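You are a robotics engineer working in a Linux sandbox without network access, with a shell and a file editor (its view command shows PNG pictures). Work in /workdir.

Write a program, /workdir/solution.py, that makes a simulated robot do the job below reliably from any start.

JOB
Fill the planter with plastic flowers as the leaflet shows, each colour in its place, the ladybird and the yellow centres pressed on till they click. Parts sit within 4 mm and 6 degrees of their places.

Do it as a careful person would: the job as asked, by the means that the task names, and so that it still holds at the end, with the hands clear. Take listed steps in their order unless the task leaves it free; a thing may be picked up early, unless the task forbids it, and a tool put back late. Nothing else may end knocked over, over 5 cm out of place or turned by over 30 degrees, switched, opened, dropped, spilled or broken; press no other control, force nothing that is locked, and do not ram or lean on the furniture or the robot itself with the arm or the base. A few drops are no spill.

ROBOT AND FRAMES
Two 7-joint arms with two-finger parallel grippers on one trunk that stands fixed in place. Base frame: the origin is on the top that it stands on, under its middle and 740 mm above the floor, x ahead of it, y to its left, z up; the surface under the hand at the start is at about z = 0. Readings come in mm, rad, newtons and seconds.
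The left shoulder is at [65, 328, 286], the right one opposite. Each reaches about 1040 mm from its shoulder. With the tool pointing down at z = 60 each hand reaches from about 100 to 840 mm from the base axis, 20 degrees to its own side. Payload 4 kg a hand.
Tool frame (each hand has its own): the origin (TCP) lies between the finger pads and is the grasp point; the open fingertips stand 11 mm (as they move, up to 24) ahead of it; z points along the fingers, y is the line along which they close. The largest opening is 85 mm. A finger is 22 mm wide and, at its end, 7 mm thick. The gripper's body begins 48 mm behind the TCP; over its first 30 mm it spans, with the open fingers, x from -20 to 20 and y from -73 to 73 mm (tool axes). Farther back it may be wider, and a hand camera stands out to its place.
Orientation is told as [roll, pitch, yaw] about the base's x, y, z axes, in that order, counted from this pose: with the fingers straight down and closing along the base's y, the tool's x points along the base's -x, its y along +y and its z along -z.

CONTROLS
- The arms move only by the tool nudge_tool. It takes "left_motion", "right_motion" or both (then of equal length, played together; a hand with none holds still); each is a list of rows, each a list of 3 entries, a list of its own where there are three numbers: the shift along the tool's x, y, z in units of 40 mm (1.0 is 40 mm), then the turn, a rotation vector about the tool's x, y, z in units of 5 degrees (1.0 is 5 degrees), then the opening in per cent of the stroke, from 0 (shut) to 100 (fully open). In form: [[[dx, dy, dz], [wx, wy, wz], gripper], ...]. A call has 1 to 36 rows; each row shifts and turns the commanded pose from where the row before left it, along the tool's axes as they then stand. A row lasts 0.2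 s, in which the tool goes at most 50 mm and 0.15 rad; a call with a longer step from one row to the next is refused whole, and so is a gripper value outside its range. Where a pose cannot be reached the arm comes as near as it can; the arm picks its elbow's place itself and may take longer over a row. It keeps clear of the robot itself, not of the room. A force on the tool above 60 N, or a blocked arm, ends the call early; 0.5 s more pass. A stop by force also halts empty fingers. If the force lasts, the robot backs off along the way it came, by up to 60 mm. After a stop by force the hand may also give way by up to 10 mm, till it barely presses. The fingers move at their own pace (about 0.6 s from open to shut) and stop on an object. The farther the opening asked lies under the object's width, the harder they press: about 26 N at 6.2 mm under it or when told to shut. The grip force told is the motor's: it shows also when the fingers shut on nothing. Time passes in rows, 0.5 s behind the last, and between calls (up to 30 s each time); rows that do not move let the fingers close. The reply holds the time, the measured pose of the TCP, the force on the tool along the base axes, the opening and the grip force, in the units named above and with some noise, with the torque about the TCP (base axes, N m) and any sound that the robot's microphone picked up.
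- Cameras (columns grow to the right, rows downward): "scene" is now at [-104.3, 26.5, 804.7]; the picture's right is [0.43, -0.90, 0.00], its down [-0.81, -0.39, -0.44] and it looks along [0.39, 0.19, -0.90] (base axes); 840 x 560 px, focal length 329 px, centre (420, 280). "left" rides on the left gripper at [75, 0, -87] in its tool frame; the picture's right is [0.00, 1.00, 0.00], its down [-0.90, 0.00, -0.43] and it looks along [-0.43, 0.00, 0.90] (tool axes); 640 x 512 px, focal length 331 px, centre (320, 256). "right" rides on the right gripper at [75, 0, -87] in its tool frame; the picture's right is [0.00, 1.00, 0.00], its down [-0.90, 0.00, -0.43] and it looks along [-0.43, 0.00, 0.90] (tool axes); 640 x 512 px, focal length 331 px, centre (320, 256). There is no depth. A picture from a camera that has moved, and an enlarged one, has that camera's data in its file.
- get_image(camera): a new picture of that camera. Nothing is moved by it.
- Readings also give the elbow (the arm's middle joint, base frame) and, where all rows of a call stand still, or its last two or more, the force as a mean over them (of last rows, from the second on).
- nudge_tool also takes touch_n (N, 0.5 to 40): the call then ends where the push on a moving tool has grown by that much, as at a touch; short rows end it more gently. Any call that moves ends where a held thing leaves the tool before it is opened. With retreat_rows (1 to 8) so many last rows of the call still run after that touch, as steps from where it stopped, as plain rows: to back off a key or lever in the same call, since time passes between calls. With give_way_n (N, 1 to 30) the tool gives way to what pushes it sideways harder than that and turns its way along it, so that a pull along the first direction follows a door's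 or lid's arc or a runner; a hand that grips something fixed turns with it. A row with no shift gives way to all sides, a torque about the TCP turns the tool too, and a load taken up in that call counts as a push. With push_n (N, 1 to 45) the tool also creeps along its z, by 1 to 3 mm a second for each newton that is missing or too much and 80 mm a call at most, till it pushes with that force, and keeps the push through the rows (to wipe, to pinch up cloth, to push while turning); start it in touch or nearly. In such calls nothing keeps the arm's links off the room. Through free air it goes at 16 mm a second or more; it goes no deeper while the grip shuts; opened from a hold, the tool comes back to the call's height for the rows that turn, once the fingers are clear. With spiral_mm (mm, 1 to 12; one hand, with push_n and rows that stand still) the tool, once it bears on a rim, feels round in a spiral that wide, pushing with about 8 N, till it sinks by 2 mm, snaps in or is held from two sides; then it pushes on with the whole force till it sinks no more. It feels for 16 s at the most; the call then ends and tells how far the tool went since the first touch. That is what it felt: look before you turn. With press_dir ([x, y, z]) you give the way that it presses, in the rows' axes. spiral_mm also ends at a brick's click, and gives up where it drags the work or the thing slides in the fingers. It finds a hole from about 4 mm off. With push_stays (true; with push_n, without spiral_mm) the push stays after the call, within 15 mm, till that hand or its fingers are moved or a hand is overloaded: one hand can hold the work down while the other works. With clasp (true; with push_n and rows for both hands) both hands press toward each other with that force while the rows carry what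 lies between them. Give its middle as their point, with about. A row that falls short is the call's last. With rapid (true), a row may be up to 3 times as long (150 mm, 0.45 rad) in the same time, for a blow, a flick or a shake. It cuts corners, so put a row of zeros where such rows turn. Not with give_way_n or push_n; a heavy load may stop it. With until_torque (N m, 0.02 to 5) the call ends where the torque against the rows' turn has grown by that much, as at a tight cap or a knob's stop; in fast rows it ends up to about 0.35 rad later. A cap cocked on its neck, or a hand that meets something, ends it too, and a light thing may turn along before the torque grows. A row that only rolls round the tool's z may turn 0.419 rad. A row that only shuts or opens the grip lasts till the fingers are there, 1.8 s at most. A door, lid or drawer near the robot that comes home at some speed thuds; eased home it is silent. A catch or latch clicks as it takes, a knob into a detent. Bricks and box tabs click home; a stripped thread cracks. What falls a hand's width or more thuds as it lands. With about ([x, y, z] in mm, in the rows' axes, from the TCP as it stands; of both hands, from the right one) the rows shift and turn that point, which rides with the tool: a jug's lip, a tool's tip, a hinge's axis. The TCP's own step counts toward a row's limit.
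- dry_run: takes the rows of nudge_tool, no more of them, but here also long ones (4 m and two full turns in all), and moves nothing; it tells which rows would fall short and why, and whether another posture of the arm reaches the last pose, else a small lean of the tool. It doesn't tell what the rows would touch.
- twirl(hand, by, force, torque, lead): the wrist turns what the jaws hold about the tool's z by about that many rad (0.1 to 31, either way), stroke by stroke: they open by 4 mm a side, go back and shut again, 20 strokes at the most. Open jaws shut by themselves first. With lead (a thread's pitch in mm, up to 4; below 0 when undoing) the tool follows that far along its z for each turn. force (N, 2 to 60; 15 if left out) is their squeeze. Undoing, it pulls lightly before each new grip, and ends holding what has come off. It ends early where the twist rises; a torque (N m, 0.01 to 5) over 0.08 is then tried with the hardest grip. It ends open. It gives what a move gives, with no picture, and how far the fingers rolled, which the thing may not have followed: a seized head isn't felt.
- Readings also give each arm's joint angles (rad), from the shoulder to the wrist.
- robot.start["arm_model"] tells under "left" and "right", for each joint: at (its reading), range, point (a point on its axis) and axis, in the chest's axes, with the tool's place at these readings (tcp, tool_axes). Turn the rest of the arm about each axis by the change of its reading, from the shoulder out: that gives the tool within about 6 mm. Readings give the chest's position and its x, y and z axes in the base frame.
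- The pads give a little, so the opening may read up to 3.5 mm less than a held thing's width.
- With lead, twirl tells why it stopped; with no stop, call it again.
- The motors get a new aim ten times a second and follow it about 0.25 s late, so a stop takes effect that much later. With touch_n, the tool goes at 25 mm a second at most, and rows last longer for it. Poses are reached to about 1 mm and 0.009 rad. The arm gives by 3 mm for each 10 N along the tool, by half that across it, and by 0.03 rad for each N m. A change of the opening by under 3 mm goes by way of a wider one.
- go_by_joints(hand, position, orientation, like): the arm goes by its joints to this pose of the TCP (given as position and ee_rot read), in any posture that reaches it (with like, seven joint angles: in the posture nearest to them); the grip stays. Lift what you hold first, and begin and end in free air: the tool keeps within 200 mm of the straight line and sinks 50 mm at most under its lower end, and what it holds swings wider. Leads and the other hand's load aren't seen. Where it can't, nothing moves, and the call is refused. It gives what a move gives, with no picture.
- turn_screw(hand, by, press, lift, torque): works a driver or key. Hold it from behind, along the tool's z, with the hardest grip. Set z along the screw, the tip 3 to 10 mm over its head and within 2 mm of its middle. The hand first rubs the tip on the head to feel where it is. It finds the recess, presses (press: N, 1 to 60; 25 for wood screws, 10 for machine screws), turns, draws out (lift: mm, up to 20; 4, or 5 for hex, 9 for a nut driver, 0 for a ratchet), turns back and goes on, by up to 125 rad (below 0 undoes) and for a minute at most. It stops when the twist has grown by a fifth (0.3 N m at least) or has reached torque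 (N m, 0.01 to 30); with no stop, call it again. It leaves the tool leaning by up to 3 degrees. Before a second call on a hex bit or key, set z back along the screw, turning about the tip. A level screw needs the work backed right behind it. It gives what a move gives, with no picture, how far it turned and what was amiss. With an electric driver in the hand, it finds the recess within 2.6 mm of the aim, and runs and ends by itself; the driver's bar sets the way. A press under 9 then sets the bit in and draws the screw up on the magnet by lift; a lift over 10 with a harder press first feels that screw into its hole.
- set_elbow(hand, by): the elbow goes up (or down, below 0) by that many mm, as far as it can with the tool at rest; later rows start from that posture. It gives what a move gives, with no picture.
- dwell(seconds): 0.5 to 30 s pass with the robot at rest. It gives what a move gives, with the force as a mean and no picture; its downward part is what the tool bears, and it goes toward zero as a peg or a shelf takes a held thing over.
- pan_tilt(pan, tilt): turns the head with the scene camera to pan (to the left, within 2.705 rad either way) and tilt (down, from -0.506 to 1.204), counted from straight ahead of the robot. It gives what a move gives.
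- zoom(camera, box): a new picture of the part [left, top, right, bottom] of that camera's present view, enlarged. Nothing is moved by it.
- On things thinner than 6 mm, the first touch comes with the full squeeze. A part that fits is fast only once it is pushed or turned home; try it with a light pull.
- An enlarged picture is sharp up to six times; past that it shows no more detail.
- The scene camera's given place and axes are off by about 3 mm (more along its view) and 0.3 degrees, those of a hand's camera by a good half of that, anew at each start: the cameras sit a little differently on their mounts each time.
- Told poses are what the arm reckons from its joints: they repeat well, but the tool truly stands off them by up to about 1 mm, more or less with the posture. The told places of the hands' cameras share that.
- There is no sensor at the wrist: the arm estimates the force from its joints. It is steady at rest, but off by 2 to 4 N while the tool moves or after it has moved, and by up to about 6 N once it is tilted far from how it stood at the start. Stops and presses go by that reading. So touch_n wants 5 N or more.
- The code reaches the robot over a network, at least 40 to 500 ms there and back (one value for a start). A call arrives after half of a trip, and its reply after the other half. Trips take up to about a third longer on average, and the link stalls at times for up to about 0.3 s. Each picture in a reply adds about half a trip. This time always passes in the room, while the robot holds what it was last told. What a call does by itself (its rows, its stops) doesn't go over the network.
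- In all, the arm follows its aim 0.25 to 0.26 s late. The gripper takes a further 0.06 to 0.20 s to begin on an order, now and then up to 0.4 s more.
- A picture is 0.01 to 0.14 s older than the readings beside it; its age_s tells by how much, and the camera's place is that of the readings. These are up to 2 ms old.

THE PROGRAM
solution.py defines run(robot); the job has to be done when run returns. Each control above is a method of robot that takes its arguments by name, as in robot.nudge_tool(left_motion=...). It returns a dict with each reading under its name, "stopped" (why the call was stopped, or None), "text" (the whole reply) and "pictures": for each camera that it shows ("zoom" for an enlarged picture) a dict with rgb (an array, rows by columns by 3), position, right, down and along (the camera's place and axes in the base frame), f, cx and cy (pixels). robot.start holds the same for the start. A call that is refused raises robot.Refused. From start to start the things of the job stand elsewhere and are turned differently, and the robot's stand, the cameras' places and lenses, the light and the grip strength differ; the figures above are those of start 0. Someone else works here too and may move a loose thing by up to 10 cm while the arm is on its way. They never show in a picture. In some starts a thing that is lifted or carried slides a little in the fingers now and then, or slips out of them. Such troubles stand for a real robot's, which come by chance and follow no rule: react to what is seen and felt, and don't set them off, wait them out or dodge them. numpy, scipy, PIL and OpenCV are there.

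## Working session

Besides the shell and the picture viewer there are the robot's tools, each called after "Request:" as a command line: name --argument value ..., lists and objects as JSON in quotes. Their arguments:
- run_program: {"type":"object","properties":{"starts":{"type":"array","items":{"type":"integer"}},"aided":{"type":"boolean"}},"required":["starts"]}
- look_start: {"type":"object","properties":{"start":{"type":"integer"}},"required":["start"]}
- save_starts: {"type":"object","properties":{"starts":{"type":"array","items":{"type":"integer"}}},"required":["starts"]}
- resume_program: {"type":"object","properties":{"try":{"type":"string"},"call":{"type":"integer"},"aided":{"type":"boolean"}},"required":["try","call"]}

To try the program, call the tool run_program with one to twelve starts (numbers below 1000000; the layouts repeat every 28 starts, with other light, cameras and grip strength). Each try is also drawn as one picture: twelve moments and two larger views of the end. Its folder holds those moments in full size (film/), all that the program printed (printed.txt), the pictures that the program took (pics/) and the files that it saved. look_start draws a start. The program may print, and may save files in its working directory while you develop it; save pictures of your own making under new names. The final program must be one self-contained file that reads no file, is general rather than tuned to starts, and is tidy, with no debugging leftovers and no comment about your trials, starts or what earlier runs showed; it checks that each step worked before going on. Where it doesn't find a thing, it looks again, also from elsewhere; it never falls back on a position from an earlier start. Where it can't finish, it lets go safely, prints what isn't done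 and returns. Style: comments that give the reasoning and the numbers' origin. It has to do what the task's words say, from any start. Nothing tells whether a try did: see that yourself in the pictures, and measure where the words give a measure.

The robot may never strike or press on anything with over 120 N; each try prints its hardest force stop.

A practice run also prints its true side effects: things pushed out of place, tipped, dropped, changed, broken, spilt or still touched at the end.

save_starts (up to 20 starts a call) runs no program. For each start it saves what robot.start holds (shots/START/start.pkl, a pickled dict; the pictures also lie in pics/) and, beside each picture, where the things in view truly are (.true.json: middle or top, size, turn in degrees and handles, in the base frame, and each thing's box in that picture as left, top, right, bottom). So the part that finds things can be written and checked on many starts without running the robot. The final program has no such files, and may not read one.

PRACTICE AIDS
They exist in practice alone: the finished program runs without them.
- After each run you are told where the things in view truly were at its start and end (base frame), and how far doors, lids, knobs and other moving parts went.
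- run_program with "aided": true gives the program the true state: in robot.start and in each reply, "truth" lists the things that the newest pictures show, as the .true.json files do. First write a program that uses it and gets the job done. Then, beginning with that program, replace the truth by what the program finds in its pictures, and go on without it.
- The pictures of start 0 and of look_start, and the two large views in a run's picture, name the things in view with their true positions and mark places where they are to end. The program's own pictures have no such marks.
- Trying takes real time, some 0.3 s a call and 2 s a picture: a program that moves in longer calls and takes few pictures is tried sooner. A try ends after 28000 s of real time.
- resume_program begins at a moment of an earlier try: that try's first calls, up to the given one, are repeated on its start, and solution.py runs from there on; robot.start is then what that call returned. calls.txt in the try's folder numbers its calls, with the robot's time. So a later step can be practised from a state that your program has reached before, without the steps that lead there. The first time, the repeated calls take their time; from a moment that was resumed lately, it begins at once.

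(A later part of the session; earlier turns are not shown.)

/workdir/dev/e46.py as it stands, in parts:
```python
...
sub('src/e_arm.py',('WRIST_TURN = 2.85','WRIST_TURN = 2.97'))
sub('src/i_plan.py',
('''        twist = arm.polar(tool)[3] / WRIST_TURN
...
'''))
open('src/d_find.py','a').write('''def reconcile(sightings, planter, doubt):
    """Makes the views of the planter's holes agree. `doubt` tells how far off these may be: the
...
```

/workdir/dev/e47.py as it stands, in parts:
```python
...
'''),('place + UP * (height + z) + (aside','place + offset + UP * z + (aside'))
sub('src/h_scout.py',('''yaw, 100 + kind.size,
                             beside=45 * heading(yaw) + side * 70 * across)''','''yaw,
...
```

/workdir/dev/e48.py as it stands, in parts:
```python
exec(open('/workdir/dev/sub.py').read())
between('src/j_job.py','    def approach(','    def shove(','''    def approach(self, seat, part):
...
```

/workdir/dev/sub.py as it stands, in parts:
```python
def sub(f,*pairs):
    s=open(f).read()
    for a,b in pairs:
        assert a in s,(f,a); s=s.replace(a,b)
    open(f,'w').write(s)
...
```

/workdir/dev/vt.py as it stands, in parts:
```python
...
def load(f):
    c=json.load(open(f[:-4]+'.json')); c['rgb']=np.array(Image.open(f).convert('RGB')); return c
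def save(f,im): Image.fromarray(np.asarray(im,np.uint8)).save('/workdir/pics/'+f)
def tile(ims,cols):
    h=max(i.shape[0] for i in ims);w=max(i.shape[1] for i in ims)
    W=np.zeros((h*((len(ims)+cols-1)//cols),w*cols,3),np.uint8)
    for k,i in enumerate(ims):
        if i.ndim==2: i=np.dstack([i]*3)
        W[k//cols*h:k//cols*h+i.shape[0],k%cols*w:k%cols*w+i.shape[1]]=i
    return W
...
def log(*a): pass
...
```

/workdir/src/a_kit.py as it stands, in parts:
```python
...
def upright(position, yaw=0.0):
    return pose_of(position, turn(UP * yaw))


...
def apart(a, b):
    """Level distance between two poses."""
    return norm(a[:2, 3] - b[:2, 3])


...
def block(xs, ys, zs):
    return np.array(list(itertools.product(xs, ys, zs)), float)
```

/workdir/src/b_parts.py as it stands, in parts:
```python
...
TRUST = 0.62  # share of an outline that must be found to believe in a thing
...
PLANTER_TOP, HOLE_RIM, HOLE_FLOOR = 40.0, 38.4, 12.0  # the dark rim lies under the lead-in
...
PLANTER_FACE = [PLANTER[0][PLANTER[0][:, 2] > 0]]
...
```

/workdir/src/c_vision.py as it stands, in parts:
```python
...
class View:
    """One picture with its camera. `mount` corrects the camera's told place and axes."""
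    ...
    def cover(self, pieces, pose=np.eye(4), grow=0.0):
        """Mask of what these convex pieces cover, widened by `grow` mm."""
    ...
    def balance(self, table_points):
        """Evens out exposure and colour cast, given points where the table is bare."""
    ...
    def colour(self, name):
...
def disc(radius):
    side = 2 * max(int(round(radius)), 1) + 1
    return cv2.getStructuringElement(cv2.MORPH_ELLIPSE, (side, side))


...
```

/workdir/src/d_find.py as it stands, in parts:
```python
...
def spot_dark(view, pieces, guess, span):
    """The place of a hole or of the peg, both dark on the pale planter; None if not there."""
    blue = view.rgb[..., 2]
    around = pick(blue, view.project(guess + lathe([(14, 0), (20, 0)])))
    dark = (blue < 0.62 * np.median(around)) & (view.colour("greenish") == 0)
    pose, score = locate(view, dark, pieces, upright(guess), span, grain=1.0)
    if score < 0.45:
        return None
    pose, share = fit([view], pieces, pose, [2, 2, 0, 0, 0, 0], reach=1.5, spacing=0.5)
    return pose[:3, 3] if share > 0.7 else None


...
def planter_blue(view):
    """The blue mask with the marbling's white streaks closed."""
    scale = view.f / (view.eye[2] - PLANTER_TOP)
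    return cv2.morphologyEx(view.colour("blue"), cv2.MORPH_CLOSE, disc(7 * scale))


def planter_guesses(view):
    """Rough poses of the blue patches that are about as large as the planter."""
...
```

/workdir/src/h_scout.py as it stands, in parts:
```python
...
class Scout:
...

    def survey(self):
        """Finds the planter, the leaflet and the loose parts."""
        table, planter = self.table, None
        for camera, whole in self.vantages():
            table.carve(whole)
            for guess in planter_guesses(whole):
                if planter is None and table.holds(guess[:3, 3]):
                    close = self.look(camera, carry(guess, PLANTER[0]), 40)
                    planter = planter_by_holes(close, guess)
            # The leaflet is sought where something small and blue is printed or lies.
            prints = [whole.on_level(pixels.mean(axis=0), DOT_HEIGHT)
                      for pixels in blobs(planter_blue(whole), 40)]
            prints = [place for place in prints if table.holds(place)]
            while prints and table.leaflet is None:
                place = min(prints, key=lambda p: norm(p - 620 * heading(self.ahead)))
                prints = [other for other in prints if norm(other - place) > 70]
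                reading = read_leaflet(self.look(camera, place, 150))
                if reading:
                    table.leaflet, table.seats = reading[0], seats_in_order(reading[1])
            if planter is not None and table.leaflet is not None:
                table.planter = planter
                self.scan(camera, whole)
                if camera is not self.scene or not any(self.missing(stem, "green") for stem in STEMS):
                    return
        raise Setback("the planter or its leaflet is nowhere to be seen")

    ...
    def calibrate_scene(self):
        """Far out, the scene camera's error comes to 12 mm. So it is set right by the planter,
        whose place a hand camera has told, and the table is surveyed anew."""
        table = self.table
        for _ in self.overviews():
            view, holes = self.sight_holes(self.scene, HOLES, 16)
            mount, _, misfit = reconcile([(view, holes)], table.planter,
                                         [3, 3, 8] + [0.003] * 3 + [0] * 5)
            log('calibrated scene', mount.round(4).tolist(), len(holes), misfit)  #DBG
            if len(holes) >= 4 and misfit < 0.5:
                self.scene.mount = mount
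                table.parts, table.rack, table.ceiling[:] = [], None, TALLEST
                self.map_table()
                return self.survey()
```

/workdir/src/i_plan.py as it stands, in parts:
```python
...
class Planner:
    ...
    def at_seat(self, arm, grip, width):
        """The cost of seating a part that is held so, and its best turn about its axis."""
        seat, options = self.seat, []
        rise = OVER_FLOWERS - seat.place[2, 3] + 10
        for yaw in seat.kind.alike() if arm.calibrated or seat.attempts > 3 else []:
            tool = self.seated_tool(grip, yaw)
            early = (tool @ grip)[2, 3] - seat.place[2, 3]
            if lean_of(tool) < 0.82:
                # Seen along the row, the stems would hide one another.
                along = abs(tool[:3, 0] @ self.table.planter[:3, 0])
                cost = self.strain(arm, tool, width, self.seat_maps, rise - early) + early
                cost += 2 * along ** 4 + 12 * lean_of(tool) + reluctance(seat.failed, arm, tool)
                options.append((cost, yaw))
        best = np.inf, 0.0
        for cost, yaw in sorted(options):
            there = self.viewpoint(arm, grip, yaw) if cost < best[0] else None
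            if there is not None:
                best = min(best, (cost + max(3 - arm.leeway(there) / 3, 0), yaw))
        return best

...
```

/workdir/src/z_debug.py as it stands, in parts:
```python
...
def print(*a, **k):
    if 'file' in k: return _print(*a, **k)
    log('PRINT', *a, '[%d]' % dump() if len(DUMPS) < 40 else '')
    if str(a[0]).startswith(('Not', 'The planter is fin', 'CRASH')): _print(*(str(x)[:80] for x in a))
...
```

```bash
cd /workdir && cat src/j_job.py src/z_debug.py; cat build.sh S.sh dev/t39.py dev/vt.py dev/sub.py
```

```text
# ---------------------------------------------------------------- the job

PRESSES = (10, 14, 19, 25)  # N; the gentlest that snaps a cap on leaves it least strained
# A part that catches stands 7 mm high or more; the grip's height is known to about 3 mm.
HEIGHT_SLACK = 4.5
TURN_SLACK = math.radians(3.5)  # the job allows 6 degrees, and the pictures are good to one
PECKS = np.vstack([np.zeros(3), lathe([(0.9, 0)], sides=6)[[0, 3, 1, 4, 2, 5]],
                   lathe([(1.6, 0)], sides=8)])  # a lead-in takes a part from about 0.7 mm off
ATTEMPTS = 24


class Job:
    def __init__(self, robot):
        self.arms = [Arm(robot, "left"), Arm(robot, "right")]
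        self.table = Table(self.arms)
        self.pilot = Pilot(self.arms, self.table)
        self.scout = Scout(robot, self.pilot)
        self.setbacks = Setback, robot.Refused
        self.bound_for = self.first_grip = self.first_fit = self.first_width = None

    def planner(self, seat, part):
        return Planner(self.arms, self.table, seat, part)

    # ------------------------------------------------------------ picking up

    def approach(self, seat, part):
        """Looks at the part and at what is round it from above. The hand that is to take it
        looks, unless that has failed."""
        hold, _ = self.planner(seat, part).best_hold(part)
        arms = sorted(self.arms, key=lambda a: (not hold or a is not hold.arm,
                                                norm(a.shoulder - part.middle())))
        arm = arms[part.unseen % 2]
        if hold and arm is hold.arm:
            yaw = yaw_of(hold.tool) + math.pi
        else:
            yaw = bearing(arm.shoulder - part.middle())
        part.unseen += 1  # until it has worked
        if part.fallen:
            self.scout.examine(arm, part)
        self.pilot.hover(arm, carry(part.pose, part.kind.handles[0].mean(axis=0)), yaw, UP * 150)
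        part.unseen -= 1
        if is_upright(part.pose):
            self.scout.sight(arm, part, 14)
        self.scout.scan(arm, self.scout.look(arm))

    def shove(self, seat, part):
        """Slides a part out of a tight place with the shut fingers."""
        arm, tool, shift, on_top = self.planner(seat, part).best_shove(part)
        log('DRAG', arm.name, np.degrees(arm.polar(tool)[3:]).round(), shift, on_top)  #DBG
        arm.set_opening(0)
        self.pilot.travel(arm, shifted(tool, UP * 25))
        arm.slide(shifted(tool, UP * -4 * on_top), 1.5, touch_n=TOUCH)
        if on_top:
            arm.slide(shifted(arm.aim, shift), 4.0, push_n=TOUCH, press_dir=(-tool[2, :3]).tolist())
        else:
            arm.slide(shifted(arm.aim, shift), 4.0, touch_n=TOUCH)
        part.pose, part.fallen, part.failed = shifted(part.pose, shift), True, []
        arm.aim = pose_of(arm.pose[:3, 3], tool[:3, :3])
        arm.move(shifted(arm.aim, UP * 40), 10.0)

    def grasp(self, seat, part):
        """Takes hold of the part where it is. Returns the arm."""
        hold, cost = self.planner(seat, part).best_hold(part)
        if cost > HOPELESS:
            part.cornered += 1
            if not seat.filled:
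                self.shove(seat, part)
            raise Setback("the fingers could not get at it")
        arm, tool, width, way_out = hold
        log('choose', hold.arm.name, np.degrees(hold.arm.polar(hold.tool)[3:]).round(), 'cost %.1f' % cost, way_out)  #DBG
        part.failed.append(hold)
        grip = inverse(tool) @ part.pose
        fingers = carry(tool, hand_points(round(width + GAP)))[:, 2].min()
        hover = way_out + UP * (carry(part.pose, part.kind.corners)[:, 2].max() - fingers + 18)
        arm.set_opening(width + GAP)
        self.pilot.travel(arm, shifted(tool, hover))
        if way_out.any():
            arm.move(shifted(tool, way_out + UP * 2), 10.0)
        elif is_upright(part.pose) and not seat.filled:
            self.scout.sight(arm, part, 8)
            tool = part.pose @ inverse(grip)
            arm.move(shifted(tool, hover))
        self.bound_for = seat
        try:
            self.close_on(part, arm, tool, width)
        finally:
            if way_out.any():
                arm.move(shifted(tool, way_out + UP * 4), 5.0)
        return arm

    def close_on(self, part, arm, tool, width):
        """Slides the open fingers round the part, shuts them and notes how they hold it."""
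        kind = part.kind
        if not arm.slide(tool, 5.0, touch_n=TOUCH) and norm((arm.pose - tool)[:3, 3]) > 2.5:
            raise Setback("the fingers met something")
        arm.set_opening(0)
        if abs(arm.width + 1 - width) > 4.5:
            arm.set_opening(width + GAP)
            part.fallen = True
            raise Setback("the fingers did not get hold of it")
        part.failed.pop()
        if part in self.table.parts:
            self.table.parts.remove(part)
        arm.part, arm.grip = part, inverse(arm.pose) @ part.pose
        arm.grip[1, 3] = (inverse(tool) @ part.pose)[1, 3]  # the closing fingers centre it
        log('grip', arm.grip[:3, 3], arm.width)  #DBG
        self.first_grip, self.first_fit, self.first_width = arm.grip, arm.grip, arm.width
        if kind not in STEMS:
            # The closing fingers may turn it, but they do not lift or tip it.
            self.first_fit, _ = self.fit_in_hand(arm)
            spin = yaw_of(inverse(arm.grip) @ self.first_fit) if is_upright(part.pose) else 0.0
            arm.grip = self.first_grip = arm.grip @ upright([0, 0, 0], spin)
            arm.grip[1, 3] = self.first_fit[1, 3]

    def fit_in_hand(self, arm):
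        """The held part's pose in the tool's frame, as the hand camera shows it."""
        kind, colour = arm.part.kind, arm.part.colour
        view = self.scout.look(arm, carry(arm.pose @ self.first_grip, kind.corners), 10)
        guess = view.tool @ self.first_grip
        closing, axis = view.tool[:3, 1], guess[:3, 2]
        axes = np.column_stack([np.cross(closing, axis), closing, axis])
        doubt = [0.3, 0.5, 4, 0.01, 0.06, 0] if kind in STEMS else [1, 0.5, 2, 0.01, 0.03, 0.15]
        held_at = np.clip(carry(inverse(self.first_grip), UP * 15)[2], 0, kind.height)
        fits = []
        for spin in (0, 0.25, -0.25, 0.5, -0.5) if kind.folds > 1 else [0]:
            fits.append(refine([view], kind, colour, guess @ upright([0, 0, 0], spin), doubt,
                               reach=6.0, axes=axes, pivot=UP * held_at))
            if fits[-1][1] > 0.9:
                break
        pose, share = max(fits, key=lambda result: result[1])
        if kind is LADYBIRD:
            pose, _ = face_ladybird(view, pose)
        log_fit('hold', view, kind, pose, share)  #DBG
        return inverse(view.tool) @ pose, share

    def check_hold(self, arm):
        """Follows the part if it slides in the fingers; returns how far it has since the last
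        check. Only the change from the first picture counts, so errors of the model cancel."""
        if arm.has_dropped():
            raise Setback("it slipped out of the fingers")
        kind = arm.part.kind
        seen, share = self.fit_in_hand(arm)
        if share < kind.trust or abs(arm.width - self.first_width) > 3.5:
            arm.part.fallen = True
            raise Setback("it is no longer between the pads")
        before, arm.grip = arm.grip, seen @ inverse(self.first_fit) @ self.first_grip
        slid = np.linalg.norm(carry(arm.grip, kind.corners) - carry(before, kind.corners), axis=1)
        change = inverse(self.first_grip) @ arm.grip
        log('   in hand', pp(change), 'slid %.1f share %.2f' % (slid.max(), share), arm.width)  #DBG
        # A turn about its own axis leaves it held as well as before.
        if kind not in STEMS and norm(change[:3, 3]) + 20 * tilt_of(change) > 6:
            arm.part.fallen = True
            raise Setback("it has slid too far in the fingers")
        return slid.max()

    # ------------------------------------------------------------ setting down

    def release(self, arm):
        part, arm.part = arm.part, None
        part.pose = arm.pose @ arm.grip
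        arm.set_opening(arm.width + GAP)
        return part

    def unload(self, arm):
        """Sets down what the hand holds, or looks for it if it has slipped out."""
        seat = self.bound_for
        if arm.part and arm.stopped:
            arm.rest(3)  # lets emptied fingers close
        if arm.has_dropped():
            part = self.release(arm)
            log('DROPPED', pp(part.pose))  #DBG
            if apart(part.pose, self.table.planter @ seat.place) < 4:
                seat.filled = True  # most likely, and it is inspected next
                return
            self.scout.lose(part)
            self.pilot.hover(arm, part.middle() * [1, 1, 0], yaw_of(arm.pose) + math.pi, UP * 300)
            self.scout.scan(arm, self.scout.look(arm))
        elif arm.part:
            tool, rest = self.planner(seat, arm.part).best_rest(arm)
            log('SET DOWN', pp(rest), np.degrees(arm.polar(tool)[3:]).round())  #DBG
            self.pilot.travel(arm, shifted(tool, UP * 20))
            arm.slide(shifted(tool, UP * -0.5), 2.5, touch_n=TOUCH)
            part = self.release(arm)
            part.fallen |= not is_upright(part.pose)
            part.pose = rest
            self.table.enter(part)
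            arm.move(shifted(arm.aim, UP * 60), 10.0)

    # ------------------------------------------------------------ fitting

    def sight_seat(self, arm, seat):
        """Where the hole, the peg or the stem's tip is, seen past the part in the hand."""
        planter = self.table.planter
        entry = carry(planter @ seat.place, UP * seat.depth)
        view = self.scout.look(arm, entry, 20)
        view.hide(seat.kind.pieces, view.tool @ arm.grip)
        if seat.kind in STEMS:
            place = spot_dark(view, HOLE, carry(planter, HOLES[seat.hole]), 9)
            log_fit('hole', view, HOLE, upright(entry if place is None else place), place is not None)  #DBG
        elif seat.kind is LADYBIRD:
            place = spot_dark(view, PEG, carry(planter, PEG_AT), 9)
            log_fit('peg', view, PEG, upright(entry if place is None else place), place is not None)  #DBG
        else:
            # A stem leans by up to a degree in its hole, so only its top tells where to aim.
            stem = seat.stem
            above = stem.height - (6 if seat.kind is CENTRE else 26)
            pose, _ = locate(view, view.colour("greenish"), stem.pieces,
                             upright(entry - UP * stem.height), 9, grain=0.8, above=above)
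            pose, share = refine([view], stem, "green", pose, [2, 2, 0, 0, 0, 0], reach=1.5,
                                 above=max(above, stem.height - 12), spacing=0.4)
            log_fit('tip', view, stem, pose, share)  #DBG
            place = pose[:3, 3] if share > TRUST else None
        if place is None:
            raise Setback("its seat cannot be made out")
        return np.array([*place[:2], entry[2] - seat.depth])

    def put(self, arm, seat):
        """Carries the part to its seat, aims it by sight and pushes it home. Returns False,
        still holding it, if it cannot be seated as it is held."""
        for _ in range(4):
            planner, planter = self.planner(seat, arm.part), self.table.planter
            cost, yaw = planner.at_seat(arm, arm.grip, arm.width)
            if cost == np.inf:
                return False
            tool = planner.viewpoint(arm, arm.grip, yaw)
            above = shifted(tool, UP * max(OVER_FLOWERS - seat.kind.bottom(tool @ arm.grip), 0))
            seat.failed.append(Hold(arm, tool, arm.width))
            if not self.pilot.route(arm, above, self.table.heights()):
                continue
            self.pilot.travel(arm, above)
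            slid = self.check_hold(arm)
            self.scout.track_planter(arm)
            moved = np.abs(carry(planter, HOLES) - carry(self.table.planter, HOLES)).max()
            if slid < 4 and moved < 10:
                break
            seat.failed.pop()
        else:
            return False
        arm.move(tool)
        offset = self.sight_seat(arm, seat) - (self.table.planter @ seat.place)[:3, 3]
        for _ in range(3):
            home = shifted(planner.seated_tool(arm.grip, yaw), offset)
            if apart(home, arm.pose) > 10:  # across first, then down between the flowers
                arm.move(shifted(home, UP * (arm.aim[2, 3] - home[2, 3])))
            arm.settle(shifted(home, UP * (seat.depth + 6)), arm.grip[:3, 3])
            if self.check_hold(arm) < 1.0:
                break
        self.push_home(arm, seat, home)
        seat.failed.pop()
        return True

    def push_home(self, arm, seat, home):
        """Lowers the tool to this pose, feeling for the way in, and lets go there."""
        def short():
            return arm.pose[2, 3] - home[2, 3]

        def lower():
            arm.slide(shifted(arm.aim, UP * (home[2, 3] - 1 - arm.aim[2, 3])), 2.5, touch_n=TOUCH)
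            log('lowered: short %.1f' % short(), arm.sounds, 'touch' * bool(arm.stopped), (arm.pose[:3, :3].T @ ((arm.pose - home)[:3, 3] * [1, 1, 0])).round(1)[:2])  #DBG
            return short() < HEIGHT_SLACK or snapped() or arm.has_dropped()

        def press(force, **options):
            arm.rest(4, push_n=force, press_dir=(-arm.pose[2, :3]).tolist(), **options)
            arm.aim = pose_of(arm.pose[:3, 3], arm.aim[:3, :3])
            log('pressed', force, options, 'short %.1f' % short(), arm.sounds)  #DBG

        def snapped():
            return arm.sounds.rfind("snap") > arm.sounds.rfind("pop")

        arm.sounds = "snap" * seat.home
        # Friction holds a part that lands on a lead-in or on a stem's shoulder, and a loose stem
        # follows any rubbing on it. So the part is lifted off and tried a little to one side.
        for aside in PECKS:
            if lower():
                break
            arm.aim = pose_of(arm.pose[:3, 3], arm.aim[:3, :3])
            arm.slide(shifted(home, aside + UP * (short() + 4)), 2.0)
        else:
            press(8, spiral_mm=4)
            if not lower():
                arm.move(shifted(arm.aim, UP * (seat.depth + 25 - short())), 5.0)
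                seat.filled = seat.home = False
                raise Setback("it would not go in")
        for force in PRESSES if seat.kind in SNAPS else ():
            if not snapped() and not arm.has_dropped():
                press(force)
        self.release(arm)
        seat.filled, seat.home = True, seat.kind not in SNAPS or snapped()
        arm.move(shifted(arm.aim, UP * {COLLAR: 20, TALL: 70, SHORT: 70}.get(seat.kind, 45)), 10.0)

    def inspect(self, arm, seat):
        """Measures the seated part from where the hand is, and returns it."""
        table = self.table
        kind, goal = seat.kind, table.planter @ seat.place
        view = self.scout.look(arm, carry(goal, kind.corners), 14)
        if kind in (COLLAR, HEAD):
            view.hide([lathe([(4.5, kind.height), (4.5, seat.depth)])], goal)
        for other in table.seats:
            if other.filled and other.place[2, 3] >= seat.place[2, 3] + kind.height:
                view.hidden |= view.cover(other.kind.pieces, table.planter @ other.place, 2)
        pose, trust = spot(view, kind, seat.colour, goal, 9)
        log_fit('placed', view, kind, pose, trust)  #DBG
        log('   off', pp(inverse(goal) @ pose), 'trust %.2f' % trust)  #DBG
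        if trust < kind.trust:
            seat.unseen += 1
            if seat.unseen % 3 == 0:  # it has been sought from both sides
                later = table.seats[table.seats.index(seat) + 1:]
                if any(other.filled and other.hole == seat.hole for other in later):
                    seat.attempts = ATTEMPTS  # it cannot have left, so it is only hidden
                else:
                    seat.filled = seat.home = False
                    self.scout.lose(Part(kind, seat.colour, goal))
            raise Setback("it is not to be seen in its seat")
        twist = wrap(yaw_of(pose) - yaw_of(goal), 2 * math.pi / kind.folds) if kind.folds else 0.0
        seat.unseen, seat.checked = 0, seat.home and abs(twist) < TURN_SLACK
        return Part(kind, seat.colour, pose)

    def correct(self, seat, part):
        """Grips the part again in its seat, turns it true and pushes it home."""
        log('CORRECT', seat)  #DBG
        arm = self.grasp(seat, part)
        planner = self.planner(seat, part)
        tools = [planner.seated_tool(arm.grip, yaw) for yaw in seat.kind.alike()]
        tool = min(tools, key=lambda pose: norm(pose[:3, :3] - arm.pose[:3, :3]))
        if seat.kind.folds:
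            arm.slide(shifted(tool, (arm.pose @ arm.grip - tool @ arm.grip)[:3, 3]))
        self.push_home(arm, seat, shifted(arm.aim, UP * (tool[2, 3] - arm.aim[2, 3])))
        return arm

    # ------------------------------------------------------------ the whole job

    def attempt(self, seat):
        """One go at the seat, from whatever state the last one left."""
        for arm in self.arms:
            self.unload(arm)
        if seat.filled:
            top = carry(self.table.planter @ seat.place, UP * seat.kind.height)
            arm = min(self.arms, key=lambda a: (not a.calibrated,
                                                norm(a.shoulder - top) + 250 * a.parked))
            yaw = yaw_of(self.table.planter) + math.pi * (seat.looks + 0.5)
            seat.looks += 1
            self.pilot.hover(arm, top, yaw, UP * 120, aside=70 * (seat.kind is COLLAR))
            self.scout.track_planter(arm)
        else:
            part = self.scout.find(seat)
            self.approach(seat, part)
            arm = self.grasp(seat, part)
            arm.move(shifted(arm.aim, UP * (55 if part.kind in STEMS else 30)), 12.0)
            if not ((is_upright(part.pose) or part.kind in STEMS) and self.put(arm, seat)):
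                return  # the next attempt sets it down where it can be gripped better
        part = self.inspect(arm, seat)
        if not seat.checked:
            self.inspect(self.correct(seat, part), seat)

    def prepare(self):
        """Finds the kit and calibrates the hand cameras. Returns whether the work can begin."""
        for retry in range(4):
            try:
                if not any(arm.parked for arm in self.arms):
                    self.pilot.draw_in()
                    self.scout.map_table()
                    self.pilot.park_both()
                self.scout.survey()
                log_table(self)  #DBG
                for arm in self.arms:
                    if not arm.calibrated:
                        self.scout.calibrate_hand(arm, retry)
                self.scout.calibrate_scene()
                log_table(self)  #DBG
                break
            except self.setbacks as setback:
                print(f"Getting ready: {setback}.")
                self.arms.reverse()  # one arm's trouble must not hold up the other
        return self.table.planter is not None and any(arm.calibrated for arm in self.arms)

    def work_through(self):
        """Always works on the first seat that is not known to be right. It stops at one that
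        stays empty, since the later steps build on the earlier ones."""
        while True:
            seat = next((seat for seat in self.table.seats
                         if not seat.checked and (seat.attempts < ATTEMPTS or not seat.home)), None)
            if seat is None or seat.attempts >= ATTEMPTS:
                return
            seat.attempts += 1
            log('=====', seat, seat.attempts, 'cpu %.0f real %.0f' % (time.process_time(), time.time() - T0))  #DBG
            try:
                self.attempt(seat)
            except self.setbacks as setback:
                print(f"The {seat}: {setback}.")

    def doubt_turns(self):
        """Collars and heads sit loose on their stems, so a knock may have turned them."""
        for seat in self.table.seats:
            if seat.kind.folds:
                seat.checked = False

    def finish(self):
        """Sets down anything still held, takes the hands clear and tells what is left."""
        for arm, _ in itertools.product(self.arms, range(3)):
            try:
                self.unload(arm)
                self.pilot.park(arm)
            except self.setbacks as setback:
                print(f"Clearing the {arm.name} hand: {setback}.")
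        left = [str(seat) for seat in self.table.seats if not seat.checked]
        if left or not self.table.seats:
            print("Not done:", ", ".join(left) or "the whole kit")
        else:
            print("The planter is finished.")
        log_end(self)  #DBG


def run(robot):
    job = Job(robot)
    if job.prepare():
        job.work_through()
        if all(seat.home for seat in job.table.seats):
            job.doubt_turns()
            job.work_through()
    job.finish()


import os, sys, traceback, pickle, time
np.set_printoptions(suppress=True, precision=2, linewidth=200)
LOG = open('log.txt', 'w'); COUNT = [0]; T0 = time.time()
os.makedirs('dbg', exist_ok=True)
def log(*a): print(*a, file=LOG, flush=True)
def pp(T): return '%s yaw %.1f tilt %.1f' % (T[:3, 3].round(2), np.degrees(yaw_of(T)), np.degrees(tilt_of(T)))
def log_reply(arm, r):
    n = arm.name; st = [f.name for f in traceback.extract_stack()[-7:-2]]
    extra = [l for l in r['text'].split('\n') if l.split(':')[0] not in r or 'sound' in l or 'heard' in l]
    log('  .', n[0], r['time'], '>'.join(s for s in st if s not in ('play', 'run', 'build', '<module>', '_run_code', 'slide')), r[n + '_position'], r[n + '_ee_rot'], 'F', r[n + '_ft_force'], 'w', r[n + '_grip_width'], r[n + '_finger_force'], 'q3', r[n + '_joint angles'][2], (r['stopped'] or '')[:110], extra or '')
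def log_fit(tag, view, kind, pose, share):
    COUNT[0] += 1; pieces = getattr(kind, 'pieces', kind)
    log('#%d' % COUNT[0], tag, getattr(kind, 'name', ''), pp(pose), 'share %.2f' % share)
    im = view.rgb.astype(np.uint8).copy(); im[(view.hidden > 0) & (np.indices(view.hidden.shape).sum(0) % 8 == 0)] = (0, 160, 255)
    p, n = outline(view, pieces, pose, 1.0)
    for u in view.project(carry(pose, p)): cv2.circle(im, (int(u[0] * 8), int(u[1] * 8)), 10, (255, 0, 255), -1, cv2.LINE_AA, 3)
    cv2.putText(im, '%s %.2f' % (tag, share), (5, 40), 0, .8, (255, 255, 0), 2)
    cv2.imwrite('dbg_%03d.jpg' % COUNT[0], im[..., ::-1])
def log_table(job):
    t = job.table
    log('planter', pp(t.planter), 'leaflet', pp(t.leaflet), [s.colour for s in sorted(t.seats[9::2], key=lambda s: s.hole)])
    for p in t.parts: log('  ', p.colour, p.kind.name, pp(p.pose))
    h = t.heights(margins=[2])[2]
    cv2.imwrite('map_%03d.png' % COUNT[0], cv2.applyColorMap(np.clip(np.sqrt(h) * 14, 0, 255).astype(np.uint8), cv2.COLORMAP_JET)[::-1, ::-1])
_print = print
def print(*a, **k):
    if 'file' in k: return _print(*a, **k)
    log('PRINT', *a, '[%d]' % dump() if len(DUMPS) < 40 else '')
    if str(a[0]).startswith(('Not', 'The planter is fin', 'CRASH')): _print(*(str(x)[:80] for x in a))
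def log_end(job):
    sc = job.scout; sc.robot.pan_tilt(pan=float(bearing(job.table.planter[:3, 3] + [160, 0, 0])), tilt=1.0)
    r = sc.robot.get_image(camera='scene'); sc.look(sc.scene)
    v = sc.look(sc.scene, carry(job.table.planter, block((-150, 150), (-30, 30), (0, 160))), 10)
    cv2.imwrite('end.jpg', v.rgb.astype(np.uint8)[..., ::-1]); log_table(job); log('real time', time.time() - T0)
    T = r.get('truth')
    if T:
        pickle.dump(T, open('truth_end.pkl', 'wb'))
_run = run
def run(robot):
    try: _run(robot)
    except Exception as e:
        log(traceback.format_exc()); print('CRASH', repr(e))
JOB = []
_init = Job.__init__
def _job_init(self, robot): _init(self, robot); JOB.append(self)
Job.__init__ = _job_init
def dump():
    job = JOB[0]; t = job.table; P = lambda p: p and (p.kind.name, p.colour, p.pose, p.fallen)
    d = dict(table={k: getattr(t, k) for k in ('planter', 'rack', 'leaflet', 'low', 'high', 'bare')}, ceiling=t.ceiling.astype(np.uint16), parts=[P(p) for p in t.parts], seats=[(s.filled, s.home, s.checked, s.attempts) for s in t.seats],
             arms={a.name: ({k: getattr(a, k) for k in ('pose', 'aim', 'width', 'elbow', 'neighbour', 'balked', 'calibrated', 'parked', 'grip', 'mount')}, P(a.part)) for a in job.arms},
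             start={k: v for k, v in job.scout.robot.start.items() if k != 'truth'})
    import gzip; DUMPS.append(0); pickle.dump(d, gzip.open('state_%02d.pkl.gz' % len(DUMPS), 'wb', 1)); return len(DUMPS)
DUMPS = []
#!/bin/bash
# ./build.sh -> solution.py with logging; ./build.sh final -> clean
cd /workdir
if [ "$1" = final ]; then cat src/[a-y]_*.py | grep -v '#DBG' > solution.py; else cat src/[a-z]_*.py $1 > solution.py; fi
python3 -m py_compile solution.py
#!/bin/bash
# S.sh [NNN] -> event summary of all tries of the newest (or given) run
N=${1:-$(ls runs | tail -1 | cut -c1-3)}
for d in runs/${N}_*; do echo "== $d $(grep 'real time' $d/log.txt | cut -c1-14)"; grep 'PRINT\|DROPPED\|CORRECT\|SET DOWN\|DRAG\|REFUSED' $d/log.txt | uniq -c | cut -c6-130 | sed 's/PRINT The //' | head -${2:-24}; done; date
exec(open('/workdir/dev/vt.py').read())
job=state('038_start35',1); t=job.table
ims=[]
for f in ['012_scene','025_left']:
    v=View(load('/workdir/runs/038_start35/pics/%s.png'%f)); v.balance(t.bare); print(v.gain,len(planter_guesses(v)))
    m=v.cover(PLANTER_FACE,t.planter)>0; T=v.tints()[m]; a,b=T[:,0]-NEUTRAL[0],T[:,1]-NEUTRAL[1]
    print(np.percentile(v.rgb[m],[10,50,90],axis=0).tolist(),np.percentile(np.hypot(a,b),[10,50,90]),np.percentile(np.degrees(np.arctan2(b,a)),[10,50,90]))
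    ims+=[cv2.resize(v.rgb.astype(np.uint8),None,fx=.6,fy=.6),cv2.resize(planter_blue(v)*255,None,fx=.6,fy=.6)]
save('a.png',tile(ims,2))
v=View(load(findpic('038_start35',62)),job.arms[1].mount); v.balance(t.bare); g=np.array([363.65,2.62,38.4])
blue = v.rgb[..., 2]; around = pick(blue, v.project(g + lathe([(14, 0), (20, 0)])))
dark = (blue < 0.62 * np.median(around)) & (v.colour("greenish") == 0)
pose, score = locate(v, dark, HOLE, upright(g), 9, grain=1.0); print(score,v.gain,pp(pose), (blue < 0.62 * np.median(around))[v.cover(HOLE,pose)>0].mean(),dark[v.cover(HOLE,pose)>0].mean())
print(fit([v], HOLE, pose, [2, 2, 0, 0, 0, 0], reach=1.5, spacing=0.5)[1])
import json,glob,pickle,time,sys
from PIL import Image
for f in sorted(glob.glob('/workdir/src/[a-y]_*.py')): exec(open(f).read())
def load(f):
    c=json.load(open(f[:-4]+'.json')); c['rgb']=np.array(Image.open(f).convert('RGB')); return c
def save(f,im): Image.fromarray(np.asarray(im,np.uint8)).save('/workdir/pics/'+f)
def tile(ims,cols):
    h=max(i.shape[0] for i in ims);w=max(i.shape[1] for i in ims)
    W=np.zeros((h*((len(ims)+cols-1)//cols),w*cols,3),np.uint8)
    for k,i in enumerate(ims):
        if i.ndim==2: i=np.dstack([i]*3)
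        W[k//cols*h:k//cols*h+i.shape[0],k%cols*w:k%cols*w+i.shape[1]]=i
    return W
def draw(v,pieces,pose,im=None,col=(255,0,255)):
    im=v.rgb.astype(np.uint8).copy() if im is None else im
    p,n=outline(v,pieces,pose,1.0)
    for u in v.project(carry(pose,p)): cv2.circle(im,(int(u[0]*8),int(u[1]*8)),10,col,-1,cv2.LINE_AA,3)
    return im
def pp(T): return '%s yaw %.1f tilt %.1f'%(T[:3,3].round(2),np.degrees(yaw_of(T)),np.degrees(tilt_of(T)))

def log(*a): pass
log_reply=log_fit=log_table=log_end=log
def state(run,n):
    import gzip
    d=pickle.load(gzip.open('/workdir/runs/%s/state_%02d.pkl.gz'%(run,n)))
    class R: start=d['start']; Refused=KeyError
    job=Job(R); t=job.table; t.__dict__.update(d['table']); t.ceiling=d['ceiling'].astype(np.float32)
    K={k.name:k for k in (TALL,SHORT,COLLAR,HEAD,CENTRE,LADYBIRD)}; P=lambda p: p and Part(K[p[0]],*p[1:])
    t.parts=[P(p) for p in d['parts']]; t.seats=seats_in_order(HEAD_COLOURS)
    for s,v in zip(t.seats,d['seats']): s.filled,s.home,s.checked,s.attempts=v
    for a in job.arms: a.__dict__.update(d['arms'][a.name][0]); a.part=P(d['arms'][a.name][1])
    if t.low is None: t.low=np.array([-70.,-1100]); t.high=np.minimum(t.edge.max(0)[0],[790,690])
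    return job
np.set_printoptions(suppress=True,precision=2,linewidth=180)
def findpic(run,n):
    ref=cv2.resize(cv2.imread('/workdir/runs/%s/dbg_%03d.jpg'%(run,n)),(40,32),interpolation=cv2.INTER_AREA).astype(float)
    fs=sorted(glob.glob('/workdir/runs/%s/pics/*.png'%run))
    if run not in findpic.c: findpic.c[run]=np.array([cv2.resize(cv2.imread(f),(40,32),interpolation=cv2.INTER_AREA) for f in fs]).astype(float)
    d=np.median(np.abs(findpic.c[run]-ref).sum(3).reshape(len(fs),-1),axis=1)
    return fs[d.argmin()] if d.min()<6 else None
findpic.c={}
def sub(f,*pairs):
    s=open(f).read()
    for a,b in pairs:
        assert a in s,(f,a); s=s.replace(a,b)
    open(f,'w').write(s)
def between(f,a,b,new):
    s=open(f).read(); i=s.index(a); j=s.index(b,i) if b else len(s); open(f,'w').write(s[:i]+new+s[j:])
```

```bash
cd /workdir && python3 dev/t39.py; ls runs | tail -30; ls shots | head -60 | tr '\n' ' '; df -h . | tail -1; nproc
```

```text
[0.97 0.92 0.79] 1
[[175.0, 206.0, 217.0], [209.0, 247.0, 254.0], [241.0, 255.0, 255.0]] [0.05 0.14 0.24] [-176.4 -129.1  175.5]
[0.67 0.65 0.59] 2
[[199.0, 239.0, 248.0], [244.0, 254.0, 255.0], [255.0, 255.0, 255.0]] [0.04 0.06 0.2 ] [119.09 144.29 166.23]
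0.7876479625701904 [1. 1. 1.] [359.65   1.62  38.4 ] yaw 0.0 tilt 0.0 0.8550744248985115 0.8550744248985115
0.7692307692307693
033_start15
033_start16
033_start18
033_start19
033_start20
033_start21
033_start22
033_start23
033_start24
033_start26
033_start9
034_start22
034_start31
034_start33
034_start34
034_start35
034_start36
034_start37
034_start39
034_start40
034_start41
034_start42
034_start45
035_start33
036_start33
037_start35
037_start43
037_start45
038_start35
038_start45
0 1 10 11 12 13 14 15 16 17 18 19 2 20 21 22 23 24 25 26 27 3 4 5 6 7 8 9 /dev/vda        252G   14G   68G  17% /
2
```

View /workdir/pics/a.png

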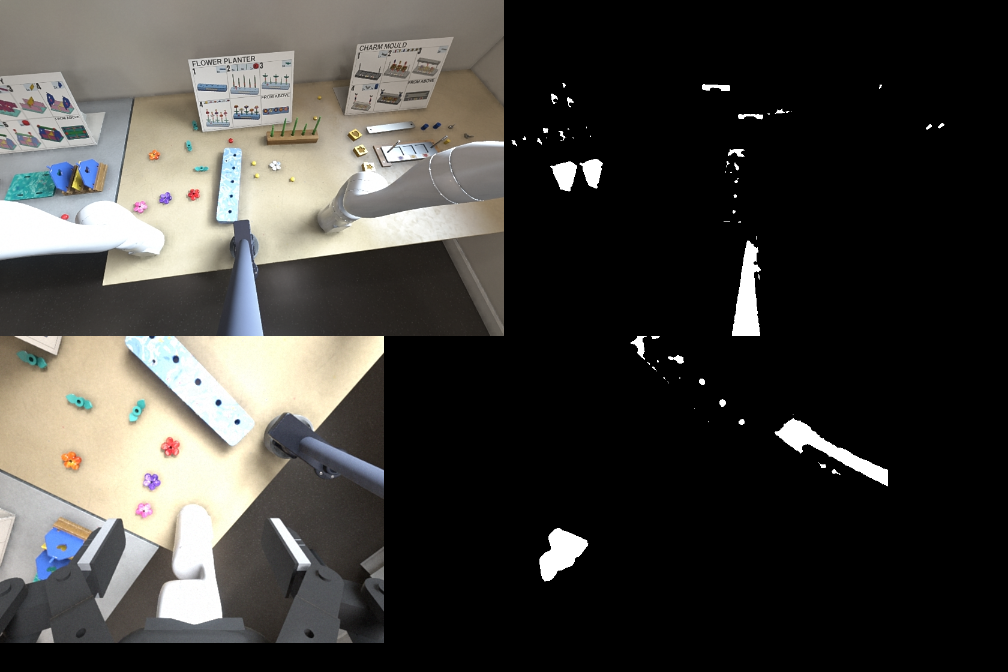

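```bash
cd /workdir && cat > dev/t40.py <<'EOF'
exec(open('/workdir/dev/vt.py').read())
import re,os
old=planter_blue
def new(view):
    scale = view.f / (view.eye[2] - PLANTER_TOP)
    red, _, blue = cv2.GaussianBlur(view.rgb, (0, 0), 0.7).transpose(2, 0, 1)
    bleached = (blue > 235) & (blue > red + 14) & (view.hidden == 0)
    return cv2.morphologyEx(view.colour("blue") | bleached, cv2.MORPH_CLOSE, disc(7 * scale))
bare=block(np.arange(70, 430, 8), np.arange(-230, 230, 8), [0])
ims=[]
for d in sorted(glob.glob('/workdir/runs/03[2348]_*')):
    L=open(d+'/log.txt').read(); m=re.search(r'^planter \[\s*(\S+)\s+(\S+).*?\] yaw (\S+)',L,re.M)
    if not m: continue
    P=upright([float(m[1]),float(m[2]),0],np.radians(float(m[3])))
    f=sorted(glob.glob(d+'/pics/*_scene.png'))[3]
    v=View(load(f)); v.balance(bare); c=v.cover(PLANTER_FACE,P)>0
    r=[]
    for fn in (old,new):
        planter_blue=fn; M=fn(v); g=planter_guesses(v)
        r+=['%.2f %6d %s'%(M[c].mean(),M[~c].sum(),[round(apart(x,P)) for x in g])]
    print(os.path.basename(d),f[-13:-10],' | '.join(r))
    if d.endswith('35'): ims+=[cv2.resize(v.rgb.astype(np.uint8),None,fx=.6,fy=.6),cv2.resize(M*255,None,fx=.6,fy=.6)]
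v=View(load('/workdir/runs/038_start35/pics/025_left.png')); v.balance(bare); ims+=[cv2.resize(v.rgb.astype(np.uint8),None,fx=.6,fy=.6),cv2.resize(new(v)*255,None,fx=.6,fy=.6)]
save('a.png',tile(ims[2:],2))
EOF
python3 dev/t40.py
```

```text
032_start11 012 0.89   7642 [1, 706] | 0.92   7694 [1, 706]
032_start5 012 0.45   8024 [7, 716] | 0.90  13161 [3, 716]
032_start6 012 0.90  10274 [1, 370] | 0.90  10274 [1, 370]
032_start7 012 0.89   9678 [23, 322] | 0.91  14691 [23, 322, 588]
032_start8 012 0.90  13827 [3, 432] | 0.90  14484 [3, 432]
032_start9 012 0.58   8939 [16, 337] | 0.58   8939 [16, 337]
033_start15 012 0.94  10736 [2, 306] | 0.94  16075 [2, 306]
033_start16 013 0.93  10444 [1, 454] | 0.93  15300 [1, 454]
033_start18 012 0.86   9569 [3, 367] | 0.91   9573 [3, 367]
033_start19 012 0.94  10454 [4, 383] | 0.95  16754 [4, 383]
033_start20 012 0.94  10733 [4, 444] | 0.95  13608 [4, 444]
033_start21 012 0.85   8981 [1, 459] | 0.91  15966 [1, 459]
033_start22 012 0.57   8104 [2, 390] | 0.89  10372 [4, 390]
033_start23 013 0.86   7190 [2, 459, 688] | 0.88   7661 [2, 457, 688]
033_start24 012 0.45   5718 [59] | 0.86   5744 [4]
033_start26 012 0.84   8872 [2] | 0.93   8873 [2]
033_start9 012 0.58   8933 [16, 334] | 0.58   8933 [16, 334]
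034_start22 012 0.58   8047 [4, 390] | 0.91  10348 [4, 390]
034_start31 013 0.62  10149 [3, 300] | 0.91  15194 [3, 300]
034_start33 013 0.89   9572 [4, 444] | 0.90   9584 [4, 444]
034_start34 012 0.88  10590 [1, 389] | 0.89  24312 [1, 389]
034_start35 012 0.19   9265 [351] | 0.91  11887 [3, 352]
034_start36 012 0.93   9783 [4, 301] | 0.93   9783 [4, 301]
034_start37 013 0.92  10602 [0, 316] | 0.92  10602 [0, 316]
034_start39 012 0.91   9069 [1, 292] | 0.91  10052 [1, 293]
034_start40 013 0.90   9401 [4, 418] | 0.91  16115 [4, 418]
034_start41 012 0.80   9811 [8, 364] | 0.91   9986 [8, 364]
034_start42 012 0.90   8744 [1, 417] | 0.92  21384 [1, 417]
034_start45 014 0.38   9361 [652, 784] | 0.56  12988 [652]
038_start35 012 0.17   9111 [362] | 0.89  11913 [8, 364]
038_start45 014 0.38   9655 [786, 645] | 0.54  13214 [645, 80]
```

View /workdir/pics/a.png

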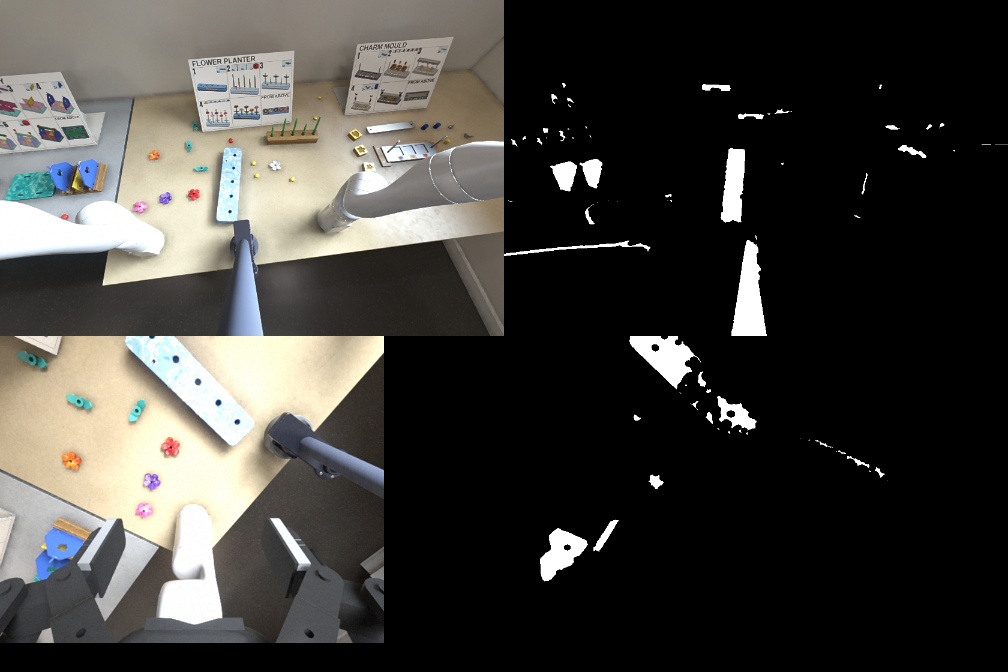

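```bash
cd /workdir && cat > /tmp/e1.py <<'EOF'
exec(open('/workdir/dev/sub.py').read())
sub('src/d_find.py',
('''    """The blue mask with the marbling's white streaks closed."""
    scale = view.f / (view.eye[2] - PLANTER_TOP)
    return cv2.morphologyEx(view.colour("blue"), cv2.MORPH_CLOSE, disc(7 * scale))
''','''    """The blue mask with the marbling's white streaks closed. In strong light so pale a blue
    fills its channel and loses its hue, but there is still less red in it."""
    red, _, blue = cv2.GaussianBlur(view.rgb, (0, 0), 0.7).transpose(2, 0, 1)
    bleached = (blue > 235) & (blue > red + 14) & (view.hidden == 0)
    scale = view.f / (view.eye[2] - PLANTER_TOP)
    return cv2.morphologyEx(view.colour("blue") | bleached, cv2.MORPH_CLOSE, disc(7 * scale))
'''),
('return pose[:3, 3] if share > 0.7 else None','return pose[:3, 3] if share > TRUST else None'))
sub('src/h_scout.py',
('''    def survey(self):
        """Finds the planter, the leaflet and the loose parts."""
        table, planter = self.table, None
''','''    def survey(self, planter=None):
        """Finds the leaflet, the loose parts and, unless its pose is given, the planter."""
        table, reading = self.table, None
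'''),
('while prints and table.leaflet is None:','while prints and not reading:'),
('if planter is not None and table.leaflet is not None:','if planter is not None and reading:'),
('return self.survey()','return self.survey(table.planter)'))
sub('src/i_plan.py',('rise - early) + early','rise - early) + 2 * early'))
EOF
python3 /tmp/e1.py && ./build.sh && cp -r src src_bak_039
```

```text
(no output)
```

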